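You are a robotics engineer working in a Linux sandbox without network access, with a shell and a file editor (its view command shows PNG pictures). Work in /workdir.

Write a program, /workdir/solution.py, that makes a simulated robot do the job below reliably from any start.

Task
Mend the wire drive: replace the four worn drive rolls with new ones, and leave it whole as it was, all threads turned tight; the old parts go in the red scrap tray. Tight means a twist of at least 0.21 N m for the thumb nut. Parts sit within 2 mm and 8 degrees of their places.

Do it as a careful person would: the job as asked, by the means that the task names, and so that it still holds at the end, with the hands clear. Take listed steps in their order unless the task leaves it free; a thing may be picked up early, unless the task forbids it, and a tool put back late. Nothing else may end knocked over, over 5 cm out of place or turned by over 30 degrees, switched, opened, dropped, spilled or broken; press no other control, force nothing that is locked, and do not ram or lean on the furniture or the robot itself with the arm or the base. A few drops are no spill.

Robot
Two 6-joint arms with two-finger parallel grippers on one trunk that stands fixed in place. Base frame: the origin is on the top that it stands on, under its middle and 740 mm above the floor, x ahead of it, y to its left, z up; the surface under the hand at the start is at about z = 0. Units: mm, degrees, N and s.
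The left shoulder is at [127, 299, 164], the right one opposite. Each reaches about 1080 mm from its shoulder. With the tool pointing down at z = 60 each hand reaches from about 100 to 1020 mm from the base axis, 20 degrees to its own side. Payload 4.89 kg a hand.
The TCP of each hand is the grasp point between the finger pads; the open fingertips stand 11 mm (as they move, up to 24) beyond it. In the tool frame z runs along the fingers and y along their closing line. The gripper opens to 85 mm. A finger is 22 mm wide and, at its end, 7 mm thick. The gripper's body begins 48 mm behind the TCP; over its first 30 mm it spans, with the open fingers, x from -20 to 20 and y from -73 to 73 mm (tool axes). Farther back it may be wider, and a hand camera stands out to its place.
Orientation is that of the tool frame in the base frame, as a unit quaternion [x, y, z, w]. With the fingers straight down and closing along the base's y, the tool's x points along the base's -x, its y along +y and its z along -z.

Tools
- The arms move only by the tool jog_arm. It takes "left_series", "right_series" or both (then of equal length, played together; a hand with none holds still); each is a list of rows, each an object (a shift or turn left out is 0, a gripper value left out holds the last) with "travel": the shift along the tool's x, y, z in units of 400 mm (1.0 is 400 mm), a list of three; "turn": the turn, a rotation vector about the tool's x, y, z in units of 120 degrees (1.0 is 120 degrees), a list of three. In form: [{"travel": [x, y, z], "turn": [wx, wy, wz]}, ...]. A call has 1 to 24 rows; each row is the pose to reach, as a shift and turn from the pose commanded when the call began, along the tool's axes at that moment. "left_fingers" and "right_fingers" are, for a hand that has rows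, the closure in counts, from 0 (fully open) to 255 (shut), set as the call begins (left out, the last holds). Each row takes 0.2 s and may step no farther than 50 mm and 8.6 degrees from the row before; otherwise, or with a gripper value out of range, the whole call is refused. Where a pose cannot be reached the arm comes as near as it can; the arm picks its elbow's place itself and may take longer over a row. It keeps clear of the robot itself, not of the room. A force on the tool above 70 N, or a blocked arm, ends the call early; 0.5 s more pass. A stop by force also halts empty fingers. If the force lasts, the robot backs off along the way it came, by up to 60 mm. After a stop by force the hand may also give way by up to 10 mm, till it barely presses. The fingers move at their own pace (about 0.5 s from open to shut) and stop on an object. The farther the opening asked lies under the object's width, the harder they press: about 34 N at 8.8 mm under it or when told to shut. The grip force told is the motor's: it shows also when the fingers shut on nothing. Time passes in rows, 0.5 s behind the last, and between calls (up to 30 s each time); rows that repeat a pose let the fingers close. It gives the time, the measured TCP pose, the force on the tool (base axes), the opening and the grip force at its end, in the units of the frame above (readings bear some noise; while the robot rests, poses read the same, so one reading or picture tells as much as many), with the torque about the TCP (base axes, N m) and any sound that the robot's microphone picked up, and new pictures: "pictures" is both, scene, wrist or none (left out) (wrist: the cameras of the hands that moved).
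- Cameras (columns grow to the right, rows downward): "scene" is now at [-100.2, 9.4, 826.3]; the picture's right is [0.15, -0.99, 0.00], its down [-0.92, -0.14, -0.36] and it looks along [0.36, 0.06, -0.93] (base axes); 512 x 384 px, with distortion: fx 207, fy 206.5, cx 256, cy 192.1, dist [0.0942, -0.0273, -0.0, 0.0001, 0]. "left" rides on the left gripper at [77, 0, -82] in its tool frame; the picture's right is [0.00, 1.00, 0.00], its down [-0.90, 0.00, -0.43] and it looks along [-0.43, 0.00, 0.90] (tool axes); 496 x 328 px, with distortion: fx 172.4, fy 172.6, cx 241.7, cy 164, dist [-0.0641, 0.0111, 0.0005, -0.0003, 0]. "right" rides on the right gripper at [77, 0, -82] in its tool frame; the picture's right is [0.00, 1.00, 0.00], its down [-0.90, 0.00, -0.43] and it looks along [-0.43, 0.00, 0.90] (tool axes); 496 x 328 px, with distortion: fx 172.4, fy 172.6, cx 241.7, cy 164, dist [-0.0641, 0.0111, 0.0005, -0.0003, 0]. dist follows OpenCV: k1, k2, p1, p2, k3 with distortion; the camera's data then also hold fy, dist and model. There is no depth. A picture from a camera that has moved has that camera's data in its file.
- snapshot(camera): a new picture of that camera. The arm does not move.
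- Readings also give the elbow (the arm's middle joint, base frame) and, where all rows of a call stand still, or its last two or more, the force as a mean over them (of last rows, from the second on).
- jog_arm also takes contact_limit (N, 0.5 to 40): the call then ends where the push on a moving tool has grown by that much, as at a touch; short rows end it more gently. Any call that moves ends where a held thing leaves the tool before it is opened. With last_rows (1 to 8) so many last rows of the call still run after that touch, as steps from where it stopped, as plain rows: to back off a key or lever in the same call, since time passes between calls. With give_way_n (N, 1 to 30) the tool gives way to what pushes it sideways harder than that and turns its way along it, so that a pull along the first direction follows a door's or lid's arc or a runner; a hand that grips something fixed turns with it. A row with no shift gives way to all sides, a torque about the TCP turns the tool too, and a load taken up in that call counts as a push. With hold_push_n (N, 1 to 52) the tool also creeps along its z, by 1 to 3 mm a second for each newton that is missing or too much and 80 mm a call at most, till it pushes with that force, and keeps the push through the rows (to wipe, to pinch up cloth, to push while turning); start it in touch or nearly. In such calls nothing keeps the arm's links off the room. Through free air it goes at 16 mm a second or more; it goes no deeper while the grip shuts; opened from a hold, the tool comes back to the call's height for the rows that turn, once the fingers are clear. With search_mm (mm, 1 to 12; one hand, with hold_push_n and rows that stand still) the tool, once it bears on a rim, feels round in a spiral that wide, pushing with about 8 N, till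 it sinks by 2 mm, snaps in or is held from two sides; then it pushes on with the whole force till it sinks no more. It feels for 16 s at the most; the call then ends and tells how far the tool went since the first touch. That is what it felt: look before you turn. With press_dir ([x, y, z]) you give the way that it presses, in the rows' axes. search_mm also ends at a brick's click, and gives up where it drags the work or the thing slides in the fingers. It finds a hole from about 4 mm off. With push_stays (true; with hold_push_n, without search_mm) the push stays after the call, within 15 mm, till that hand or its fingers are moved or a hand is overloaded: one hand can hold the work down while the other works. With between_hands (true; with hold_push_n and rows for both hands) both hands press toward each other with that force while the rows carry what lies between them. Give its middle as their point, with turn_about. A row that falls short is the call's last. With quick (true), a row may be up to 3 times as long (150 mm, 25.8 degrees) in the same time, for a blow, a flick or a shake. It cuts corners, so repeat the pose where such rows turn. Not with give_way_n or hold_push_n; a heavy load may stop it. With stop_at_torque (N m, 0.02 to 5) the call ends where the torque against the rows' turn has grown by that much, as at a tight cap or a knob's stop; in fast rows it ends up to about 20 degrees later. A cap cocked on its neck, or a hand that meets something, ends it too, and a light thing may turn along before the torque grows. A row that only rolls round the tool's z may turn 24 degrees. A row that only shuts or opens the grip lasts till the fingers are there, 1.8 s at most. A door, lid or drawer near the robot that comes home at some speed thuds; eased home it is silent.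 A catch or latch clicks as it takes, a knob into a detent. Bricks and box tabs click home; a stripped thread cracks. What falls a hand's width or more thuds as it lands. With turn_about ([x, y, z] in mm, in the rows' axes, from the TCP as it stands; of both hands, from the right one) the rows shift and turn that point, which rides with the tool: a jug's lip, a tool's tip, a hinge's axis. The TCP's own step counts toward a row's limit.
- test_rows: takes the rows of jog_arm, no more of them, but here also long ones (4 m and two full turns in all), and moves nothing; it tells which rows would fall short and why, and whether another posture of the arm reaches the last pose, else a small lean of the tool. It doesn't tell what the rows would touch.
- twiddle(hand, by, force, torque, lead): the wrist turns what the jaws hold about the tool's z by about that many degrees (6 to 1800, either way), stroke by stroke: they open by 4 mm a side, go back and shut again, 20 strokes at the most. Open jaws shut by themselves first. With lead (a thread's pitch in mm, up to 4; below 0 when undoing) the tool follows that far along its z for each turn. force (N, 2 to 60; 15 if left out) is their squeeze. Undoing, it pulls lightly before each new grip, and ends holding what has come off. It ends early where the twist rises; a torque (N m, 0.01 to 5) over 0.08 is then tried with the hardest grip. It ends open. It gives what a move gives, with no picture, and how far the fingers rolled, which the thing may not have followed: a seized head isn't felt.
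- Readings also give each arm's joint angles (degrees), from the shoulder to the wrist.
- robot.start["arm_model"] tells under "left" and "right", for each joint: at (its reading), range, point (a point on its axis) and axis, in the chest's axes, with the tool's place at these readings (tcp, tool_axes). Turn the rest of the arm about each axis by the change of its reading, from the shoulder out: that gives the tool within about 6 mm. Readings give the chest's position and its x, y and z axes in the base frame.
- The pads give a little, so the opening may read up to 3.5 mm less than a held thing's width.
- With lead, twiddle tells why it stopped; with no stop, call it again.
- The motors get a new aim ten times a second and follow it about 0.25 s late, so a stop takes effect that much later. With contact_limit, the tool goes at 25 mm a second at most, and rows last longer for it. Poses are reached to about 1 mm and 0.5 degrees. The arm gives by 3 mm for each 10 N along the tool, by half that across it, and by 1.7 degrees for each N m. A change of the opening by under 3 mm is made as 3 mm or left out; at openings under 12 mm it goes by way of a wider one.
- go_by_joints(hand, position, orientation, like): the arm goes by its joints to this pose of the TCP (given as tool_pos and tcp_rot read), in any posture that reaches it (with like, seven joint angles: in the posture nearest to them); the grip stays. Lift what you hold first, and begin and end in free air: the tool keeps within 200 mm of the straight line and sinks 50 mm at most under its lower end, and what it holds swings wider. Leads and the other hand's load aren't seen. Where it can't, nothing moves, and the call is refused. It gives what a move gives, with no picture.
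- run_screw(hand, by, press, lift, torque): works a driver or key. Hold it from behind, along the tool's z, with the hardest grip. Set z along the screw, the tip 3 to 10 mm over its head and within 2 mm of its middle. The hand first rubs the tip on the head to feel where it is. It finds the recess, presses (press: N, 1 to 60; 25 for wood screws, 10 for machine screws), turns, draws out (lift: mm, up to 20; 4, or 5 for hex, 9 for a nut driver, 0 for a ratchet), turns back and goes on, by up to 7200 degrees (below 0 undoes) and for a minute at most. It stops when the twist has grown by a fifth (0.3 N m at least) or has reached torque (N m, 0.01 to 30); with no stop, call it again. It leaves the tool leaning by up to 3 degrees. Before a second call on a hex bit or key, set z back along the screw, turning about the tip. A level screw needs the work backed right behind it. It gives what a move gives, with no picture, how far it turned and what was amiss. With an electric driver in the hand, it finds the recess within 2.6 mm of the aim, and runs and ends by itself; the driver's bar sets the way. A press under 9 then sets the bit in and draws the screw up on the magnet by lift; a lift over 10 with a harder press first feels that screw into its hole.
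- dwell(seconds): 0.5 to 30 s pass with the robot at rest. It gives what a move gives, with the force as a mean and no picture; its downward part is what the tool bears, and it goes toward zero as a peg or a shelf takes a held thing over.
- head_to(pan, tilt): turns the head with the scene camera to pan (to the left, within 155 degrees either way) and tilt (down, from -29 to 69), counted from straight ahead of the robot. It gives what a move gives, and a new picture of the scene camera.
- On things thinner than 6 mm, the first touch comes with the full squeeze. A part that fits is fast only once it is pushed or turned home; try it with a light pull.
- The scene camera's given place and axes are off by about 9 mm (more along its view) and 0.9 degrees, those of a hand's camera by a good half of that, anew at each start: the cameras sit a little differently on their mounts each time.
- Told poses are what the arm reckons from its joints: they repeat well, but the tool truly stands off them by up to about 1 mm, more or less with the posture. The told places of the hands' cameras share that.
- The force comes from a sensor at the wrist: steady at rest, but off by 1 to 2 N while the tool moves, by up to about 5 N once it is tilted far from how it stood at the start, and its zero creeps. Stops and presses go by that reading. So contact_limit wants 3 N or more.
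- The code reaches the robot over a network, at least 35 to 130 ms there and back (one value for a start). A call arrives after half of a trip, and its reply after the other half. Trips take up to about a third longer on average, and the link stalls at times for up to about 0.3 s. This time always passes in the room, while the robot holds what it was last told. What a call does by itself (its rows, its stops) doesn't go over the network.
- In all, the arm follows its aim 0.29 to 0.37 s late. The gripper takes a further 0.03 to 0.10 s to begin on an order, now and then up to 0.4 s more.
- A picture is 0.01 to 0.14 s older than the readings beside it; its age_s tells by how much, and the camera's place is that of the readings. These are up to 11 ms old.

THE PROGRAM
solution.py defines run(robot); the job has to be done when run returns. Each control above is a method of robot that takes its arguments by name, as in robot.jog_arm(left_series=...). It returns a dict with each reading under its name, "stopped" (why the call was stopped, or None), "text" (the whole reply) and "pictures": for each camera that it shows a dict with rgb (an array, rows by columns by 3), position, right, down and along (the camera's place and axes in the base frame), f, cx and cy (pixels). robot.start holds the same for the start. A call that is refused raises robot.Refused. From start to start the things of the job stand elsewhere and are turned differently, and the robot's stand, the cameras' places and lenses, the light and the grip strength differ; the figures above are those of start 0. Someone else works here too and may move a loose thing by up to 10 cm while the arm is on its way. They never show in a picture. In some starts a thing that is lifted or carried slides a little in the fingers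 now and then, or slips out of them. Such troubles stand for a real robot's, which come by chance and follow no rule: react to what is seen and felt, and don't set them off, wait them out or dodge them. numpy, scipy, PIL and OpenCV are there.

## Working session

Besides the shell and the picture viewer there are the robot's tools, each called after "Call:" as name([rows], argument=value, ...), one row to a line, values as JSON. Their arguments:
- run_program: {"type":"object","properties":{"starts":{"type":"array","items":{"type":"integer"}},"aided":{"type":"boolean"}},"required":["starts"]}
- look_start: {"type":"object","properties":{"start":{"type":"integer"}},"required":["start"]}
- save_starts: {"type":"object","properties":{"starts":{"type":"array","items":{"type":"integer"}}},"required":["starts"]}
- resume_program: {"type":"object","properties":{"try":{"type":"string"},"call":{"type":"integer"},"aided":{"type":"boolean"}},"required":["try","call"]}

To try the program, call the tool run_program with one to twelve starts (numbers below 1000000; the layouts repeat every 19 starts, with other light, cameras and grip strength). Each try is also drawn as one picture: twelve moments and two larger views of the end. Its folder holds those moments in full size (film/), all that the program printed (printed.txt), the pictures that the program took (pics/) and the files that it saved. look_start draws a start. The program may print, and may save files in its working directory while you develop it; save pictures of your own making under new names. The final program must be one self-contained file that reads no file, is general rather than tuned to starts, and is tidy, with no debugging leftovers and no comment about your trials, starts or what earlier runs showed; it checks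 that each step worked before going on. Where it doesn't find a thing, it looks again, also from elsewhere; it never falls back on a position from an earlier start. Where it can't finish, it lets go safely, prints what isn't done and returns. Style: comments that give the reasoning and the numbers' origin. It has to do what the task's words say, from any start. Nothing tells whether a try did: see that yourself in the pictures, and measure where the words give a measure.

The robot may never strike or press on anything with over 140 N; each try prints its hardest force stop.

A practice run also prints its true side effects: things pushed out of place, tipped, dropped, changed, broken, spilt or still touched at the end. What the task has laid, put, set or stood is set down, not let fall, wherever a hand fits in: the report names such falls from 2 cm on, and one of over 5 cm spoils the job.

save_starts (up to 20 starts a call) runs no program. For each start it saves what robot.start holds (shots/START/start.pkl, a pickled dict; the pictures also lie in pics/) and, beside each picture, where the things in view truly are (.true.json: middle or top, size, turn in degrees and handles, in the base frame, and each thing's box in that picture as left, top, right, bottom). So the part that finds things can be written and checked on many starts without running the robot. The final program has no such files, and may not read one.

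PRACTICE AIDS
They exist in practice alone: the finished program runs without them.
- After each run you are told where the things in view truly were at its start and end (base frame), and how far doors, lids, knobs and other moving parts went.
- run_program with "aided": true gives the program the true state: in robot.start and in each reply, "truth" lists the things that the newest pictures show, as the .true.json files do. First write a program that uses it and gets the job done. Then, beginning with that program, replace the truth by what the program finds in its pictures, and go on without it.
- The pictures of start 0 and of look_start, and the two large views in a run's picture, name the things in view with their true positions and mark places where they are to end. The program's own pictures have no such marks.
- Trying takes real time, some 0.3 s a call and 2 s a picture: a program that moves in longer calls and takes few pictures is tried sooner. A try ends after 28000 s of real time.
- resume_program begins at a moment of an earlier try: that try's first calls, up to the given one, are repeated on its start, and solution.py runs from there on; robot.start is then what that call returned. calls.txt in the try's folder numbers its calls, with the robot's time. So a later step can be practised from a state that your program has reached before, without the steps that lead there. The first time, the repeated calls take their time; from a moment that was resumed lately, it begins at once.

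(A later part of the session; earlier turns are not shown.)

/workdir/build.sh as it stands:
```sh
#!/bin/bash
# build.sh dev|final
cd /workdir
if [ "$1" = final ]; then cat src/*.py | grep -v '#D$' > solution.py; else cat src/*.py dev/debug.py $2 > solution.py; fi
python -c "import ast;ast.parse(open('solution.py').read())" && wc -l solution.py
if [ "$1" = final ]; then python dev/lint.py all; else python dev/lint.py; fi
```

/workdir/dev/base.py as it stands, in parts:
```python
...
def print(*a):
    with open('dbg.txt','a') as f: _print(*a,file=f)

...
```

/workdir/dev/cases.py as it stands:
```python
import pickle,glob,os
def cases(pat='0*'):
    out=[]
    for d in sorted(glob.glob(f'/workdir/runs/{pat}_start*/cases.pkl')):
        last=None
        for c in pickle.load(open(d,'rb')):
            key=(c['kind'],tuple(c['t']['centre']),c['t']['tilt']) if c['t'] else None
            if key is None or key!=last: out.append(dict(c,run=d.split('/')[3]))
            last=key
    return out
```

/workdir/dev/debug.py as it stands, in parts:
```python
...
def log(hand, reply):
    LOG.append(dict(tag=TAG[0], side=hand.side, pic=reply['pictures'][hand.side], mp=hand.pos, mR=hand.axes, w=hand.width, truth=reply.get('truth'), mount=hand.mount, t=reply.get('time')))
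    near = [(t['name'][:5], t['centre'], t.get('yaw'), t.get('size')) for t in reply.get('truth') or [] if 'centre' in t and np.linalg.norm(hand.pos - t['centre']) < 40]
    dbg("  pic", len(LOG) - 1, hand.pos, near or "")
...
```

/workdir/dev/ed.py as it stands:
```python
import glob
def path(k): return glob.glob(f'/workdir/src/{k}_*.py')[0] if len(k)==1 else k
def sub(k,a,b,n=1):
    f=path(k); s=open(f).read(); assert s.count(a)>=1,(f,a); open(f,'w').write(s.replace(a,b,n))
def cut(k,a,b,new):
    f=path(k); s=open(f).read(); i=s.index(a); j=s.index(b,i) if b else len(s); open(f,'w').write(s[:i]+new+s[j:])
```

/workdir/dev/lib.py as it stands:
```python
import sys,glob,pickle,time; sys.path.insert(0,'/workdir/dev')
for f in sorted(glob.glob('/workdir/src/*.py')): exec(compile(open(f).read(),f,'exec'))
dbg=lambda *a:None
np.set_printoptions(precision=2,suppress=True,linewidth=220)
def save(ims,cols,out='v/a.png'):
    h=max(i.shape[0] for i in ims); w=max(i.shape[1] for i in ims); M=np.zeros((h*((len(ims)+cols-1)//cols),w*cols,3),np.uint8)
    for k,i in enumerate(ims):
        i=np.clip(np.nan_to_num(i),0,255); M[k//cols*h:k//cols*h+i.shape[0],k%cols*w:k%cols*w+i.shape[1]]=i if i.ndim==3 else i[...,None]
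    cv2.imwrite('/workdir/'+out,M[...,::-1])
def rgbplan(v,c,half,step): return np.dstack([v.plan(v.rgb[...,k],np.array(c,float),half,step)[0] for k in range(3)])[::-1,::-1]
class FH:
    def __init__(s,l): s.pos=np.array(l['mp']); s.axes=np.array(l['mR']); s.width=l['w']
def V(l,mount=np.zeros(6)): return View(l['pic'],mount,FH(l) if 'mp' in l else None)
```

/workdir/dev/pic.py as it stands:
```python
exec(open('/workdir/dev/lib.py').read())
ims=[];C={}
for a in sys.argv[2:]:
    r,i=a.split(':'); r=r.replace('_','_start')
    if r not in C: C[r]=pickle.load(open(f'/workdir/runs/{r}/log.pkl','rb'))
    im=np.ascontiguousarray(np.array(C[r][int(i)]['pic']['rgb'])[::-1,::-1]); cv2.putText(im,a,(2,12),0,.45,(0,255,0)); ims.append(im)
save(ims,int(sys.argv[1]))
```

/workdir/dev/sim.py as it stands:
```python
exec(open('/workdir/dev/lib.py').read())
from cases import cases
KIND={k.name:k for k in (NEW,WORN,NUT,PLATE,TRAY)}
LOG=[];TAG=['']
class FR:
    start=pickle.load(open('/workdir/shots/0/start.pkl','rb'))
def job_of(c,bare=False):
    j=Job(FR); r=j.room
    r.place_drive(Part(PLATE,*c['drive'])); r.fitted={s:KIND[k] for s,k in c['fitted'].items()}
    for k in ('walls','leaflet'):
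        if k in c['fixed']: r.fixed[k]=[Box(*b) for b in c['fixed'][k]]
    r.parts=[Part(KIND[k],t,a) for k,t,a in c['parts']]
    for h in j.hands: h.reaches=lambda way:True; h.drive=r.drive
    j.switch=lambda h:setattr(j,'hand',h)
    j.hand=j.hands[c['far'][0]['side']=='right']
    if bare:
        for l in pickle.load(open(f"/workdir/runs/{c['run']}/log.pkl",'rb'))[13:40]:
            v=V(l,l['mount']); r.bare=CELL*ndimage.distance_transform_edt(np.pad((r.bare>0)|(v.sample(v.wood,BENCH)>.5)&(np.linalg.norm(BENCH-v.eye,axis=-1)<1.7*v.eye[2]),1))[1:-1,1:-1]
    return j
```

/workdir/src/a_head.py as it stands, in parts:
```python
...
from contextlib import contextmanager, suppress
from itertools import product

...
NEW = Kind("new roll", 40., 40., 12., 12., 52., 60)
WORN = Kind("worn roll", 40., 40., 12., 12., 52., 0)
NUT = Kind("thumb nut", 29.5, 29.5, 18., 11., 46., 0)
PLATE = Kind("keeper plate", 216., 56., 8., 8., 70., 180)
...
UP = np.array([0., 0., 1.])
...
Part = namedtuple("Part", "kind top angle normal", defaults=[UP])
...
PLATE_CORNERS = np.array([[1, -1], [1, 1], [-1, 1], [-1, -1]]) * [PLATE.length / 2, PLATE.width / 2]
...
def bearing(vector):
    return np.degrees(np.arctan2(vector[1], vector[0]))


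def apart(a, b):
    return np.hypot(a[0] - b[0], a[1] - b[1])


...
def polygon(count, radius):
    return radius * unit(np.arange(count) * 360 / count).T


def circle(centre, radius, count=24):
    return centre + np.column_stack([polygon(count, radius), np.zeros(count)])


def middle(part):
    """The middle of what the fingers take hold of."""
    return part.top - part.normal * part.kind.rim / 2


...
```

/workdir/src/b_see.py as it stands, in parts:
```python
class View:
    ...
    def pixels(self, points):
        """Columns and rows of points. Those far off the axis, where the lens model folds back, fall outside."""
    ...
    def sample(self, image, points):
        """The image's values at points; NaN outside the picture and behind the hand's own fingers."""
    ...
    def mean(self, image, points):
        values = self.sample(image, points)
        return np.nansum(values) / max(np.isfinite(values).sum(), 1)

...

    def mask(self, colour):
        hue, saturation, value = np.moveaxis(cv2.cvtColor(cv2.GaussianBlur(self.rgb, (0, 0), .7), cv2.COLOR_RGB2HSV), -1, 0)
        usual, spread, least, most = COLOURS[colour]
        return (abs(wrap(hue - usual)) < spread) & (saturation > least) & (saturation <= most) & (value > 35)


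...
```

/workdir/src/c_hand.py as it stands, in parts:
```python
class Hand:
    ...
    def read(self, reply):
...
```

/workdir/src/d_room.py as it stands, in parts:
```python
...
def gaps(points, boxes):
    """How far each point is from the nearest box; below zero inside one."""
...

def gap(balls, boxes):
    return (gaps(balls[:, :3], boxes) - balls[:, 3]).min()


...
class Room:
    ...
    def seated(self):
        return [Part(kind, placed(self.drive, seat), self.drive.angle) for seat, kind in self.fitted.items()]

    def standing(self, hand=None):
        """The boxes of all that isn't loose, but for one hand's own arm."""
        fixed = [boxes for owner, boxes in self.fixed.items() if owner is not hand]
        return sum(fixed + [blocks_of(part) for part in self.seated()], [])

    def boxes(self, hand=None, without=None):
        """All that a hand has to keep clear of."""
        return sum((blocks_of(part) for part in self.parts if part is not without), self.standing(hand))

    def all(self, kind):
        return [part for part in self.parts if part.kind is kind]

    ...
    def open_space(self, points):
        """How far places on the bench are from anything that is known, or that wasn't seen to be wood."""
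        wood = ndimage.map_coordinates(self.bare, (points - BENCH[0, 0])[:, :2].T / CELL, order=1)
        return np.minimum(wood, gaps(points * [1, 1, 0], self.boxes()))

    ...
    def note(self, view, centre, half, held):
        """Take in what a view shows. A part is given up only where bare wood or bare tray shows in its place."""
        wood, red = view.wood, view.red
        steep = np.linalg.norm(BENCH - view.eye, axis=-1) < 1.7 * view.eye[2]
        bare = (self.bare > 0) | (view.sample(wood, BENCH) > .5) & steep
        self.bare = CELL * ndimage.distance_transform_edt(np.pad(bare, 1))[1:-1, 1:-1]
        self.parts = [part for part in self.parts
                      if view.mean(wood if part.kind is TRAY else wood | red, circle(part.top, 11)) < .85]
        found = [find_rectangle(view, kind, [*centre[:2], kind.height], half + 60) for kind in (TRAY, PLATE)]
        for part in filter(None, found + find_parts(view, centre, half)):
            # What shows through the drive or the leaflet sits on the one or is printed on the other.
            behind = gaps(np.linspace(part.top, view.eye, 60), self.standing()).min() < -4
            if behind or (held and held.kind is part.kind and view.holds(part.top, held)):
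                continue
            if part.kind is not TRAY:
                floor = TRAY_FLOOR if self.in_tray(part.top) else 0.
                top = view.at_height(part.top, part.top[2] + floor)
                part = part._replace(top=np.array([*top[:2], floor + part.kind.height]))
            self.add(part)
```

View /workdir/v/a.png

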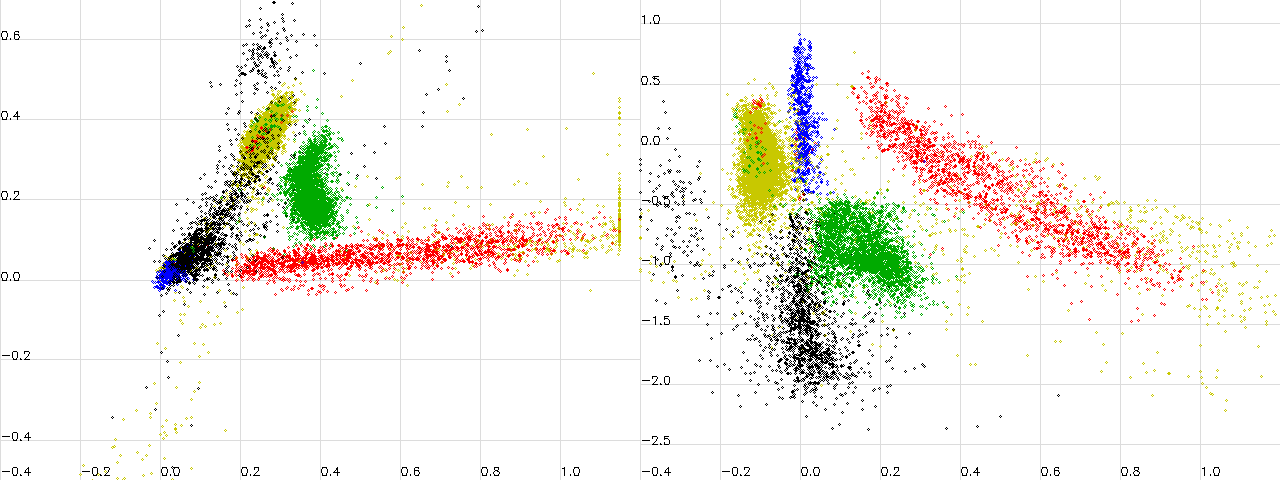

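```bash
cd /workdir
cat > src/d_stray.py <<'E'


def outline_of(kind):
    """Points round a part, and their outward normals."""
    normals = polygon(20, 1.)
    if kind is not PLATE:
        return normals * kind.width / 2, normals
    sides = np.roll(PLATE_CORNERS, -1, 0) - PLATE_CORNERS
    which = np.repeat(range(4), [3, 7, 3, 7])
    shares = np.concatenate([(np.arange(count) + .5) / count for count in (3, 7, 3, 7)])
    return PLATE_CORNERS[which] + shares[:, None] * sides[which], normals[5 * which]


class Matcher:
    """Finds a part however it lies, in views from several sides: by its colour inside its outline and edges on it."""

    def __init__(self, views, kind, room):
        self.views, self.kind, self.standing = views, kind, room.standing()
        self.known = sum(map(blocks_of, room.all(kind)), self.standing)
        self.likeness = [view.likeness(kind) for view in views]
        self.edges = [view.edges() for view in views]

    def over_views(self, values, points):
        """The mean over the views that see each point; one more, blank view favours what many of them see."""
        values = np.where([hidden(view.eye, points + 6 * UP, self.standing) for view in self.views], np.nan, values)
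        return np.nansum(values, 0) / (np.isfinite(values).sum(0) + 1)

    def is_free(self, points, tried):
        free = (gaps(points, self.known) > -1) & (points[:, 2] > 2)
        return np.all([free] + [np.linalg.norm(points - place, axis=1) > 25 for place in tried], 0)

    def scores(self, centres, axes):
        flat, outward = outline_of(self.kind)
        across, normal = axes[:, :, :2].transpose(0, 2, 1), axes[:, None, :, 2]
        rim, tangent = centres[:, None] + flat @ across, outward[:, ::-1] * [-1, 1] @ across
        values = []
        for view, likeness, edges in zip(self.views, self.likeness, self.edges):
            eye = (view.eye - centres)[:, None] @ axes
            facing = np.sign(((eye[..., :2] - flat) * outward).sum(-1, keepdims=True))
            lift = -facing * np.sign(eye[..., 2:]) * normal * self.kind.rim / 2
            inside = view.sample(likeness, rim - 3 * outward @ across + lift / 2)
            uv = view.pixels(rim + lift)
            run = (view.pixels(rim + lift + tangent) - uv) @ [1, 1j]
            edge = ndimage.map_coordinates(edges, [uv[..., 1], uv[..., 0]], order=1) * np.exp(-2j * np.angle(run))
            values.append(np.where(np.isnan(inside).mean(1) < .6, np.nan_to_num(inside * (.2 + edge.real)).mean(1), np.nan))
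        return self.over_views(values, centres)

    def best(self, near, half, tried=()):
        """The best match round a place, and its score. Poses are drawn where all views show the part's colour;
        the best of them are kept and shaken, less and less."""
        kind, random, count = self.kind, np.random.default_rng(0), 1500
        points = random.uniform([*(near[:2] - half), 3], [*(near[:2] + half), 118], (500 * half, 3))
        votes = np.array([view.sample(like, points) for view, like in zip(self.views, self.likeness)])
        likely = np.nansum(votes, 0) > 1
        points, votes = points[likely], votes[:, likely]
        points = points[(self.over_views(votes, points) > .45) & self.is_free(points, tried)]
        if not len(points):
            return None, 0.
        centres = random.choice(points, 4 * count) + random.normal(0, [8, 8, 2], (4 * count, 3))
        leans = random.uniform(0, 90, 4 * count) * (random.random(4 * count) < .5)
        turns = Rotation.from_euler("xz", np.column_stack([leans, random.uniform(0, 360, 4 * count)]), degrees=True)
        for step in np.geomspace(kind.length / 8, .4, 11):
            scores = self.scores(centres, turns.as_matrix()) * self.is_free(centres, tried)
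            kept = np.argsort(-scores)[:int(min(40 * step, 200))]
            drawn = np.resize(kept, count)
            shake = random.normal(0, step, (2, count, 3)) * (np.arange(count) >= len(kept))[:, None] * .6
            centres = centres[drawn] + shake[0]
            turns = turns[drawn] * Rotation.from_rotvec(2 * shake[1] / [kind.width, kind.length, kind.length])
        along, _, normal = turns[0].as_matrix().T
        normal = self.top_side(centres[0], normal)
        angle = bearing(along if kind is PLATE else normal)
        return Part(kind, centres[0] + normal * kind.rim / 2, angle, normal), scores.max()

    def top_side(self, centre, normal):
        """A new roll has its red ring on top, and a nut its brass neck below. Other parts have two like faces."""
        kind = self.kind
        if kind in (WORN, PLATE):
            return normal * np.sign(normal[2])
        across, evidence = np.linalg.svd([normal])[2][1:], 0.
        for view in self.views:
            facing = (view.eye - centre) @ normal / np.linalg.norm(view.eye - centre)
            radius, out, mark = (14.7, 6, view.tint() > .1) if kind is NEW else (7, 10, view.tint() > -.15)
            ring = centre + np.sign(facing) * out * normal + polygon(16, radius) @ across
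            seen = view.sample(mark, ring[~hidden(view.eye, ring, self.standing)])
            evidence += facing * np.nansum(seen - (.4 if kind is NEW else .8))
        return normal if evidence >= 0 else -normal
E
git mv 2>/dev/null; mv src/d_stray.py src/dd_stray.py
cat > /tmp/e.py <<'E'
import sys; sys.path.insert(0,'dev')
from ed import *
sub('b','''    def mask(self, colour):''','''    @cached_property
    def shades(self):
        """Logarithms of red over green, of green over blue, and of green over that of the wood."""
        r, g, b = np.moveaxis(np.log(cv2.GaussianBlur(self.rgb, (0, 0), .8) + 8), -1, 0)
        return r - g, g - b, g - np.median(g[self.wood] if self.wood.mean() > .1 else g)

    def tint(self):
        """About -0.3 on brass, -0.1 on wood, 0 on steel, 0.15 on rust and 0.2 or more on red paint."""
        return self.shades[0] - self.shades[1]

    def likeness(self, kind):
        """From 0 to 1: how well each pixel has the colour of a part. Each limit lies between that colour and the
        nearest other one on the bench."""
        red, yellow, light = self.shades
        limits = {PLATE: [(red, .4, .6), (yellow, .35, .6)],
                  WORN: [(red - yellow, -.04, .05), (red, .22, .3), (red, .7, .5), (yellow, .03, .09), (light, -.3, -.55)],
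                  NUT: [(abs(red - .05), .25, .15), (abs(yellow - .05), .28, .18), (light, -.45, -.9)],
                  NEW: [(abs(yellow), .2, .1), (red, -.2, -.1), (red, .9, .5), (light + red, -.8, -.4)]}[kind]
        return np.clip(np.min([(shade - no) / (yes - no) for shade, no, yes in limits], 0), 0, 1)

    def edges(self):
        """Twice the direction of the edge at each pixel, as a complex number whose size nears 1 on a clear edge."""
        slopes = np.array([np.gradient(shade) for shade in self.shades])
        runs = (slopes[:, 0] - 1j * slopes[:, 1]) ** 2 * np.array([2, 2, 1])[:, None, None]
        return runs.sum(0) / (abs(runs).sum(0) + .1 ** 2)

    def mask(self, colour):''')
sub('a','from itertools','from functools import cached_property\nfrom itertools')
sub('d','def gap(balls','''def hidden(eye, points, boxes):
    """Which points are behind or inside a box, by more than the 4 mm that the boxes may be too large."""
    centre, axes, half, _ = (np.array(column)[:, None] for column in zip(*boxes))
    start, ray = (eye - centre) @ axes[:, 0], (points - eye) @ axes[:, 0] + 1e-9
    reach = np.maximum(half - 4, 0) / abs(ray)
    enter, leave = (-start / ray - reach).max(-1), (-start / ray + reach).min(-1)
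    return (np.maximum(enter, 0) < np.minimum(leave, 1)).any(0)


def gap(balls''')
sub('d','behind = gaps(np.linspace(part.top, view.eye, 60), self.standing()).min() < -4','behind = hidden(view.eye, part.top[None], self.standing())[0]')
sub('dev/ed.py',"if len(k)==1 else k","if len(k)<=2 else k")
E
python /tmp/e.py; ls src; LC_ALL=C; ./build.sh dev
cat > dev/t15.py <<'E'
exec(open('/workdir/dev/sim.py').read())
from multiprocessing import Pool
cv2.setNumThreads(1)
C=cases()
def truemid(c):
    t=c['t']; m=np.array(t['centre'],float)
    if c['kind']=='thumb nut': m[2]+=3.5*np.cos(np.radians(t['tilt']))
    return m
def room_of(c):
    r=job_of(c).room; return r
def close(i):
    c=C[i]; k=KIND[c['kind']]; m=truemid(c)
    if len(c['close'])<2: return None
    M=Matcher([V(l,l['mount']) for l in c['close']],k,room_of(c)); t=time.time()
    p,s=M.best(m+[6,-5,0],30 if k is not PLATE else 60); t=time.time()-t
    q,s2=M.best(m,130,[m]) if k is not PLATE and 'neg' in sys.argv else (None,0)
    if p is None: return i,k.name,m,c['t']['tilt'],0,99,99,s2,None,t
    tilt=np.degrees(np.arccos(p.normal[2])); tt=c['t']['tilt']
    if k in (WORN,PLATE): tt=min(tt,180-tt)
    return i,k.name,(m-[*c['drive'][0][:2],0]).round(),tt,round(s,2),round(np.linalg.norm(p.top-p.normal*k.height/2-c['t']['centre']),1),round(tilt-tt),round(s2,2),q and (middle(q)-[*c['drive'][0][:2],0]).round(),round(t,1)
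if __name__=='__main__':
    R=[r for r in Pool(2).map(close,range(len(C))) if r]
    for k in KIND:
        x=np.array([[r[4],r[5],abs(r[6]),r[7],r[9]] for r in R if r[1]==k])
        if len(x): print(k,len(x),'score/err/tilt/neg/time pct5,50,95',*np.percentile(x,[5,50,95],axis=0).T)
    for r in R:
        if r[5]>3 or abs(r[6])>9 or r[7]>.35 or r[4]<.35: print(*r)
E
export OMP_NUM_THREADS=1 OPENBLAS_NUM_THREADS=1; time python dev/t15.py neg
```

```text
a_head.py
b_see.py
c_hand.py
d_room.py
dd_stray.py
e_move.py
f_grip.py
g_job.py
1604 solution.py
undefined suspects search
undefined fit_stray search
new roll 56 score/err/tilt/neg/time pct5,50,95 [0.31 0.61 0.69] [0.57 1.7  7.85] [ 1.    9.   36.25] [0.27 0.46 0.58] [0.9 1.  1.2]
worn roll 61 score/err/tilt/neg/time pct5,50,95 [0.59 0.73 0.82] [0.3 0.9 5.1] [ 1.  5. 24.] [0.21 0.29 0.64] [0.8 1.  1.1]
thumb nut 33 score/err/tilt/neg/time pct5,50,95 [0.37 0.66 0.82] [0.56 1.1  3.6 ] [ 2.6 11.  28.4] [0.27 0.44 0.61] [0.9  1.   1.14]
keeper plate 23 score/err/tilt/neg/time pct5,50,95 [0.8  0.86 0.89] [1.   1.9  2.84] [1.  3.  8.7] [0. 0. 0.] [1.21 1.4  1.5 ]
1 thumb nut [-19. -92. 108.] 0 0.61 1.5 26 0.57 [ 73. -83.  53.] 1.1
6 keeper plate [-144.   -0.   13.] 19 0.85 3.2 3 0 None 1.3
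8 worn roll [ 89. -15.  54.] 0 0.75 1.3 5 0.37 [21. 40. 85.] 1.0
11 worn roll [112. 108.  11.] 0 0.68 1.2 11 0.23 [126. 119.  31.] 1.1
15 thumb nut [-99. -72.  12.] 0 0.75 1.0 9 0.38 [-151.  -75.  116.] 1.0
23 worn roll [  38. -222.   10.] 0 0.75 0.7 9 0.64 [ 100. -223.   15.] 1.0
25 new roll [ 90. -32.  58.] 13 0.66 0.8 13 0.49 [192.  -6.  82.] 1.1
26 new roll [ 11. 176.   6.] 0 0.66 1.4 5 0.43 [-97. 196.  11.] 1.0
27 new roll [-59.  39.  11.] 0 0.4 3.1 44 0.42 [-56. -74.  34.] 1.2
29 thumb nut [ -0. 173.  12.] 0 0.65 0.9 6 0.44 [21. 91. 62.] 1.0
30 new roll [-85.   5.   6.] 0 0.67 3.2 19 0.46 [-42.  51.  81.] 1.0
31 new roll [-47. 193.   6.] 0 0.65 2.7 17 0.3 [-32.  96.  59.] 1.0
32 new roll [-145.  178.    6.] 0 0.55 2.0 25 0.29 [-55.  72.  70.] 0.9
34 new roll [-126.  201.    6.] 0 0.64 1.3 29 0.24 [-119.  201.   30.] 1.0
36 new roll [-122.   88.    6.] 0 0.6 1.3 24 0.42 [-44.  47.  73.] 1.0
37 thumb nut [-164.   30.   12.] 0 0.85 0.6 11 0.57 [-165.  -45.   17.] 1.0
39 new roll [-82. -38.   6.] 180 0.68 1.7 -14 0.47 [-44.  20.  80.] 1.0
41 worn roll [ 20. -38.  80.] 0 0.48 5.5 24 0.57 [ -20. -181.   15.] 1.1
43 new roll [-116.  -35.    6.] 0 0.58 2.4 22 0.5 [-154.   30.   12.] 1.0
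45 worn roll [-106.  -34.    6.] 0 0.83 0.3 2 0.42 [-19.  35.  85.] 1.0
47 new roll [94. 75. 11.] 180 0.89 1.5 -7 0.51 [224.  91.  31.] 1.0
48 new roll [ 58. 261.   6.] 180 0.67 1.4 -3 0.61 [ 27. 207.   9.] 1.0
49 new roll [ 64. 281.  20.] 90 0.29 1.2 5 0.58 [ 26. 207.  11.] 1.0
50 new roll [95. 77. 11.] 180 0.89 1.4 -5 0.48 [55. 65. 70.] 1.1
51 new roll [ 24. 175.   6.] 0 0.66 1.7 24 0.41 [41. 89. 69.] 1.0
53 new roll [ 53. 239.   6.] 0 0.63 1.6 24 0.28 [ 32. 107.  61.] 1.0
54 new roll [ 55. 223.   6.] 0 0.64 1.8 24 0.39 [ 30. 111.  67.] 1.0
55 thumb nut [-137. -125.   12.] 0 0.78 1.4 16 0.35 [-197.  -91.   69.] 0.9
56 thumb nut [  0.  92. 116.] 0 0.8 0.5 12 0.45 [ 75. -51.  59.] 1.2
59 worn roll [-91. -38.   6.] 0 0.7 1.2 7 0.47 [ 21. -36.  85.] 1.0
60 new roll [ 46. 228.   6.] 0 0.61 1.7 2 0.49 [-55. 268.  11.] 1.0
61 new roll [ 6. 39. 91.] 58 0.43 3.0 2 0.49 [ 16. -42.  86.] 1.2
62 new roll [169. 292.   6.] 0 0.61 2.3 25 0.31 [222. 293.  17.] 1.0
63 new roll [62. 84. 25.] 90 0.37 50.4 36 0.53 [176.  -6.  38.] 1.1
67 thumb nut [  35. -140.   12.] 0 0.7 1.8 29 0.52 [ 63. -84.  73.] 1.0
68 thumb nut [-23. 172.   6.] 180 0.36 3.9 -18 0.25 [24. 53. 75.] 0.9
70 thumb nut [-18. 234.   6.] 180 0.38 4.3 -18 0.32 [-17. 182. 116.] 1.0
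71 thumb nut [  0.  92. 116.] 0 0.64 0.9 28 0.46 [ 81. -60.  50.] 1.1
74 worn roll [-150. -167.    6.] 0 0.76 0.8 7 0.48 [  -6. -206.   16.] 0.9
75 worn roll [-159. -180.    6.] 0 0.73 1.5 10 0.36 [  -9. -208.   17.] 1.0
77 worn roll [-158. -181.    6.] 0 0.76 0.4 7 0.43 [  -5. -207.   15.] 0.9
79 worn roll [  -6. -207.   10.] 0 0.59 5.2 25 0.51 [  52. -236.   15.] 1.0
80 worn roll [ 157. -315.    6.] 0 0.74 1.1 9 0.58 [  52. -234.   15.] 1.0
81 worn roll [-150. -171.    6.] 0 0.75 0.7 3 0.44 [  -7. -206.   15.] 0.9
82 worn roll [-159. -181.    6.] 0 0.71 0.9 10 0.33 [ -72. -204.   29.] 1.0
83 worn roll [-158. -180.    6.] 0 0.71 1.2 6 0.45 [  -6. -208.   15.] 0.9
87 worn roll [-158. -180.    6.] 0 0.73 0.9 1 0.42 [  -7. -206.   15.] 0.9
89 worn roll [  -6. -207.   10.] 0 0.69 1.6 10 0.58 [  53. -235.   15.] 0.9
90 new roll [ 24. -38.  87.] 20 0.65 1.7 8 0.49 [-51. -39.  30.] 1.1
91 new roll [-75. -24.  20.] 90 0.49 72.0 15 0.43 [-45. -78.  63.] 1.0
92 keeper plate [ 1.  0. 91.] 0 0.83 2.1 11 0 None 1.4
94 thumb nut [-51. -93.  74.] 0 0.72 1.9 10 0.52 [-20. -78.  66.] 1.1
95 thumb nut [190.  63.  11.] 155 0.57 3.0 -7 0.38 [105. -48.  54.] 1.0
98 worn roll [-158. -180.    6.] 0 0.73 1.1 5 0.39 [  -7. -206.   15.] 0.9
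102 thumb nut [  0.  92. 116.] 0 0.66 0.6 24 0.5 [ 82. -59.  49.] 1.1
103 worn roll [-23. -38.  87.] 22 0.71 1.1 3 0.5 [-21.  36.  85.] 1.1
105 worn roll [-100.  -35.    6.] 0 0.83 0.7 2 0.45 [ -36. -191.   18.] 1.0
107 new roll [-81. -39.   6.] 180 0.68 1.5 -9 0.44 [-49.  25.  21.] 1.0
108 new roll [ 301. -249.   20.] 90 0.31 2.0 -6 0.4 [ 179. -386.   12.] 1.0
109 new roll [-83. -38.   6.] 180 0.67 1.2 -7 0.47 [-44.   6.  77.] 1.0
110 new roll [-20. -38.  80.] 0 0.47 7.0 36 0.41 [ 43. -75.  69.] 1.3
111 new roll [-110.  -38.    6.] 0 0.58 1.7 6 0.42 [-45. -61.  67.] 1.0
112 new roll [21. 38. 80.] 0 0.49 10.4 37 0.49 [-48.  64.  20.] 1.2
114 thumb nut [  72. -154.   12.] 0 0.73 0.5 12 0.5 [ 93. -86.  49.] 0.9
115 worn roll [-79. -29.  12.] 20 0.63 0.9 9 0.36 [-19.  34.  85.] 1.0
117 new roll [  5. -39.  98.] 20 0.53 0.5 5 0.48 [ 45. -75.  71.] 1.2
118 new roll [-91. -43.   6.] 0 0.67 2.4 25 0.49 [-48. -43.  80.] 1.0
119 new roll [-101.  -37.    6.] 0 0.67 2.0 30 0.53 [-48. -58.  65.] 0.9
120 new roll [ 21. -38.  80.] 0 0.53 6.0 37 0.49 [-21. -46.  85.] 1.2
121 new roll [-18. -41.  92.] 0 0.55 5.3 13 0.46 [ 44. -74.  70.] 1.2
122 new roll [-111.  -64.    6.] 180 0.62 1.4 -1 0.39 [-46. -78.  69.] 1.0
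123 new roll [-63. 326.  20.] 90 0.3 1.0 -1 0.6 [-152.  282.   11.] 0.9
124 new roll [-58. 324.  20.] 90 0.31 1.5 0 0.58 [-153.  282.   11.] 0.9
125 new roll [-60. 325.  20.] 90 0.3 1.8 -1 0.62 [-152.  282.   11.] 0.9
126 new roll [227. 369.   6.] 180 0.69 1.3 -14 0.42 [228. 373.  31.] 0.5
129 thumb nut [ 43. -92.  74.] 0 0.78 0.6 16 0.5 [ 96. -75.  49.] 1.1
130 thumb nut [  1. -92. 114.] 0 0.82 0.7 10 0.63 [ 93. -83.  49.] 1.0
131 thumb nut [  1.  92. 116.] 0 0.82 1.3 11 0.52 [ 82. -56.  54.] 1.2
132 thumb nut [-105. -172.   12.] 0 0.67 0.6 13 0.31 [ -45. -158.  118.] 1.0
138 new roll [ 19. -41.  87.] 23 0.62 0.5 2 0.52 [-21. -40.  85.] 1.2
139 new roll [  4. -37.  98.] 20 0.55 0.8 7 0.47 [ 45. -72.  70.] 1.2
140 new roll [ 22. -36.  87.] 22 0.59 0.5 5 0.53 [-22. -40.  85.] 1.2
141 new roll [-105.  -38.    6.] 0 0.57 1.5 27 0.49 [-154.   32.   11.] 0.9
142 new roll [-83. -38.   6.] 180 0.68 1.7 -15 0.47 [-45. -16.  74.] 0.9
143 new roll [160.  25.  20.] 90 0.35 1.0 -2 0.38 [55.  3. 67.] 1.0
145 thumb nut [-305.  -64.    6.] 180 0.52 3.4 -5 0.44 [-316.    3.  100.] 1.0
146 thumb nut [ 76. 235.   6.] 180 0.49 1.5 -16 0.36 [ 93. 272.  82.] 1.0
147 thumb nut [-178.  -66.    6.] 180 0.49 2.8 -21 0.63 [-186. -145.   17.] 1.0
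148 thumb nut [-89. 173.  15.] 90 0.4 1.6 -2 0.46 [-18.  78.  60.] 0.9
149 thumb nut [-83. 202.  15.] 42 0.56 2.1 7 0.38 [-89. 258. 123.] 1.0
150 thumb nut [-83. 202.  15.] 90 0.36 2.1 3 0.38 [-33.  85.  80.] 1.0
151 thumb nut [ -0.  92. 114.] 0 0.55 0.8 32 0.5 [ 71. -59.  76.] 1.0
152 worn roll [-181.  -38.    6.] 0 0.67 1.3 13 0.35 [-187.  -40.   30.] 0.6
158 worn roll [-195. -124.    6.] 0 0.82 0.5 1 0.42 [ -65. -202.    5.] 0.9
159 worn roll [ -31. -242.   10.] 0 0.66 5.1 26 0.62 [ -14. -188.   15.] 0.8
160 worn roll [ -30. -242.   10.] 0 0.66 5.1 24 0.64 [ -13. -188.   15.] 0.9
161 worn roll [-104.  116.    6.] 0 0.39 0.7 10 0.24 [-115.  109.   28.] 1.0
162 worn roll [ -29. -242.   10.] 0 0.66 5.1 26 0.64 [ -13. -188.   15.] 1.0
163 worn roll [ -27. -243.   10.] 0 0.79 1.4 9 0.65 [ -14. -188.   15.] 0.9
164 worn roll [ -29. -240.   10.] 0 0.65 5.2 24 0.69 [  22. -268.   15.] 0.8
168 new roll [-106.    3.    6.] 0 0.66 2.3 7 0.44 [-43. -49.  75.] 1.0
169 new roll [ 78. 174.   6.] 0 0.69 1.5 3 0.49 [193. 157.  29.] 1.0
170 new roll [-24. -39.  92.] 0 0.57 5.4 12 0.46 [ 44. -70.  70.] 1.2
171 new roll [-87. -39.   6.] 0 0.61 3.2 9 0.4 [-25. -41.  86.] 1.0
172 new roll [  2. -38.  98.] 19 0.52 1.3 7 0.47 [ 46. -76.  70.] 1.0
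174 new roll [-162. -264.    6.] 0 0.6 1.9 24 0.24 [ -72. -412.   21.] 1.0
175 new roll [-86. -39.   6.] 180 0.68 1.0 -8 0.41 [-25. -41.  85.] 1.0
176 new roll [  0. -38. 103.] 0 0.52 0.6 18 0.48 [ 45. -74.  71.] 1.2
177 thumb nut [ -87. -230.   12.] 0 0.78 1.6 11 0.32 [-139. -232.  124.] 1.0
180 thumb nut [ -1. -92. 116.] 0 0.82 1.1 1 0.59 [ 94. -84.  49.] 1.0
real	2m59.622s
user	5m47.544s
sys	0m4.440s
```

```bash
cd /workdir && cat > dev/cs.py <<'E'
exec(open('/workdir/dev/sim.py').read())
C=cases(); ims=[]
for i in map(int,sys.argv[2:]):
    c=C[i]; t=c['t']
    for l in (c[sys.argv[1]][-4:]+[None]*4)[:4]:
        if l is None: ims.append(np.zeros((160,160,3))); continue
        v=V(l,l['mount']); uv=v.pixels(np.array(t['centre'],float))
        im=cv2.resize(cv2.getRectSubPix(v.rgb,(80,80),tuple(map(float,uv))),(160,160),interpolation=cv2.INTER_CUBIC)
        cv2.putText(im,str(i),(2,12),0,.45,(0,255,0)); ims.append(im)
save(ims,8)
E
python dev/cs.py close 49 143 91 110 68 148 39 41
```

```text
(no output)
```

View /workdir/v/a.png

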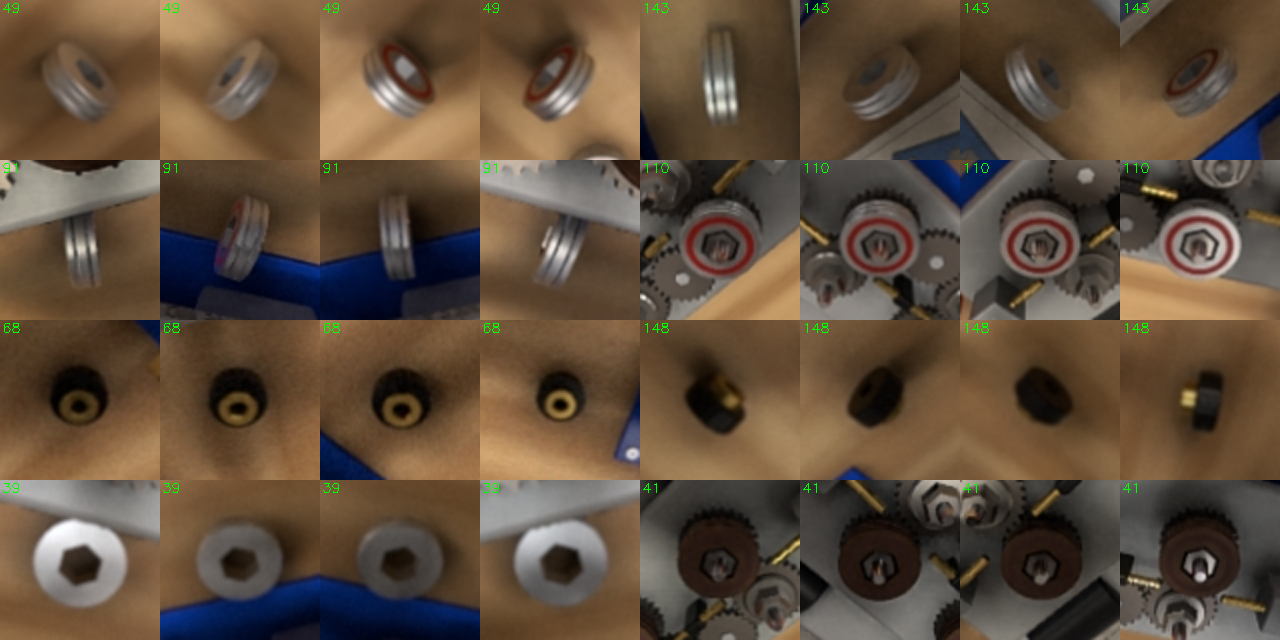

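```bash
cd /workdir && cat > /tmp/e.py <<'E'
import sys; sys.path.insert(0,'dev')
from ed import *
cut('dd','    def __init__','    def top_side','''    def __init__(self, views, kind, room):
        self.views, self.kind, self.room, self.standing = views, kind, room, room.standing()
        self.likeness = [view.likeness(kind) for view in views]
        self.edges = [view.edges() for view in views]
        for part, (view, likeness) in product(room.parts + room.seated(), zip(views, self.likeness)):
            if part.kind is kind:
                cv2.fillConvexPoly(likeness, np.int32(view.pixels(circle(middle(part), kind.width / 2)).round()), 0)

    def over_views(self, values, points):
        """The mean over the views that see each point; one more, blank view favours what many of them see."""
        values = np.where([hidden(view.eye, points + 6 * UP, self.standing) for view in self.views], np.nan, values)
        return np.nansum(values, 0) / (np.isfinite(values).sum(0) + 1)

    def scores(self, centres, axes):
        kind = self.kind
        flat, outward = outline_of(kind)
        across, normal = axes[:, :, :2].transpose(0, 2, 1), axes[:, None, :, 2] * kind.rim / 2
        rim, out, tangent = centres[:, None] + flat @ across, outward @ across, outward[:, ::-1] * [-1, 1] @ across
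        values = []
        for view, likeness, edges in zip(self.views, self.likeness, self.edges):
            eye = (view.eye - centres)[:, None] @ axes
            face = np.sign(eye[..., 2:]) * normal
            lift = -np.sign(((eye[..., :2] - flat) * outward).sum(-1, keepdims=True)) * face
            run = (view.pixels(rim + tangent) - view.pixels(rim)) @ [1, 1j]
            lines = [rim + lift] + [rim + face - 11 * out] * (kind in (NEW, WORN))
            edge = ndimage.map_coordinates(edges, np.moveaxis(view.pixels(np.array(lines)), -1, 0)[::-1], order=1)
            edge = np.average((edge * np.exp(-2j * np.angle(run))).real, 0, [2, 1][:len(lines)])
            inside = view.sample(likeness, rim - 3 * out + lift / 2)
            # The root makes support all round worth more than a strong edge on one side.
            support = np.average(np.sqrt(np.nan_to_num(inside) * np.maximum(edge + .05, 0)), 1, abs(run) + 1e-9)
            values.append(np.where(np.isnan(inside).mean(1) < .6, support, np.nan))
        return self.over_views(values, centres) * self.odds(centres, axes[:, 2, 2], rim[:, ::5])

    def odds(self, centres, upright, rims):
        """A part neither floats nor sinks into anything. Mostly it lies flat, and where the bench was bare, nothing
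        else can be mistaken for it."""
        room, rims = self.room, rims.reshape(-1, 3)
        sunk = np.minimum(gaps(rims, self.standing), rims[:, 2] - 4).reshape(len(centres), -1).min(1) < -6
        afloat = np.minimum(gaps(centres, room.boxes()), centres[:, 2]) > self.kind.length / 2 + 4
        on_wood = (room.open_space(centres) > 0) & (centres[:, 2] < 24)
        return ~(sunk | afloat) * np.where(upright > .9999, 1.06, 1) * np.where(on_wood, 1.5, 1)

    def best(self, near, half, tried=()):
        """The best match round a place, and its score. Poses are drawn where all views show the part's colour,
        half of them flat; the best are kept and shaken, less and less."""
        kind, random = self.kind, np.random.default_rng(0)
        points = random.uniform([*(near[:2] - half), 3], [*(near[:2] + half), 118], (600 * half, 3))
        votes = np.array([view.sample(like, points) for view, like in zip(self.views, self.likeness)])
        likely = np.nansum(votes, 0) > 1
        points = points[likely][self.over_views(votes[:, likely], points[likely]) > .4]
        if not len(points):
            return 0., None
        chances = (self.odds(points, 0, points) * clear_of(points, tried)) ** 5 + 1e-9
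        found = []
        for leaning in (0, 1):
            centres = random.choice(points, 4000, p=chances / chances.sum()) + random.normal(0, [7, 7, 3], (4000, 3))
            turns = Rotation.from_euler("xz", random.uniform(0, [90 * leaning, 360], (4000, 2)), degrees=True)
            for step in np.geomspace(kind.length / 12, .3, 11):
                scores = self.scores(centres, turns.as_matrix()) * clear_of(centres, tried)
                kept = np.argsort(-scores)[:int(min(50 * step, 150))]
                shift, twist = random.normal(0, step, (2, 900, 3)) * (np.arange(900) >= len(kept))[:, None]
                twist *= [2 * leaning / kind.width, 2 * leaning / kind.length, 2 / kind.length]
                drawn = np.resize(kept, 900)
                centres, turns = centres[drawn] + shift, turns[drawn] * Rotation.from_rotvec(twist)
            along, _, normal = turns[0].as_matrix().T
            normal = self.top_side(centres[0], normal)
            angle = bearing(along if kind is PLATE else normal)
            found.append((scores.max(), Part(kind, centres[0] + normal * kind.rim / 2, angle, normal)))
        return max(found, key=lambda match: match[0])

''')
sub('dd','class Matcher:','''def clear_of(points, places):
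    return np.all([np.linalg.norm(points - place, axis=1) > 25 for place in places], 0)


class Matcher:''')
sub('b','''        return np.clip(np.min([(shade''','''        return np.clip(np.min([(shade''')
E
python /tmp/e.py; cat > dev/t15.py <<'E'
exec(open('/workdir/dev/sim.py').read())
from multiprocessing import Pool
cv2.setNumThreads(1)
C=cases()
def truemid(c):
    t=c['t']; m=np.array(t['centre'],float)
    if c['kind']=='thumb nut': m[2]+=3.5*np.cos(np.radians(t['tilt']))
    return m
def err(p,c): return np.linalg.norm(p.top-p.normal*p.kind.height/2-c['t']['centre']) if p else 999
def one(i):
    c=C[i]; k=KIND[c['kind']]; m=truemid(c); room=job_of(c).room; o=np.array([*c['drive'][0][:2],0])
    if len(c['close'])<2: return None
    rel=lambda p:p and tuple((middle(p)-o).round().astype(int).tolist())
    M=Matcher([V(l,l['mount']) for l in c['close']],k,room); t=time.time()
    s,p=M.best(m+[6,-5,0],30 if k is not PLATE else 60); t=time.time()-t
    s2,q=M.best(m,130,[m]) if k is not PLATE else (0,None)
    F=Matcher([V(l,l['mount']) for l in c['far'][-4:]],k,room); tried=[]; rank=9; sf=0
    spot=np.mean([v.eye for v in F.views],0)
    for n in range(4):
        sf,f=F.best(spot,230,tried)
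        if err(f,c)<20: rank=n; break
        if not f: break
        tried.append(middle(f))
    tt=c['t']['tilt']
    if k in (WORN,PLATE): tt=min(tt,180-tt)
    tilt=np.degrees(np.arccos(np.clip(p.normal[2],-1,1))) if p else 999
    return i,k.name[0],tuple((m-o).round().astype(int).tolist()),tt,round(s,2),round(err(p,c),1),round(tilt-tt),round(s2,2),rel(q),round(t,1),rank,round(sf,2),round(apart(spot,m))
if __name__=='__main__':
    R=[r for r in Pool(2).map(one,list(map(int,sys.argv[1:])) or range(len(C))) if r]
    pickle.dump(R,open('/tmp/R.pkl','wb'))
    for k in 'nwtk':
        x=np.array([[r[4],r[5],abs(r[6]),r[7],r[11]] for r in R if r[1]==k])
        if len(x): print(k,len(x),'score/err/tilt/neg/far',*np.percentile(x,[5,50,95],axis=0).T)
    for r in R:
        if r[5]>3 or abs(r[6])>12 or r[4]<.55 or r[10]>0: print(*r[:7],'rank',*r[10:])
    print('neg',[(r[0],r[1],float(r[7]),r[8]) for r in sorted(R,key=lambda r:-r[7])[:24]])
E
export OMP_NUM_THREADS=1 OPENBLAS_NUM_THREADS=1; time python dev/t15.py
```

```text
Still running in the background as job /tmp/bash_jobs.1000/2910ddda4704 (pid 5431).
```

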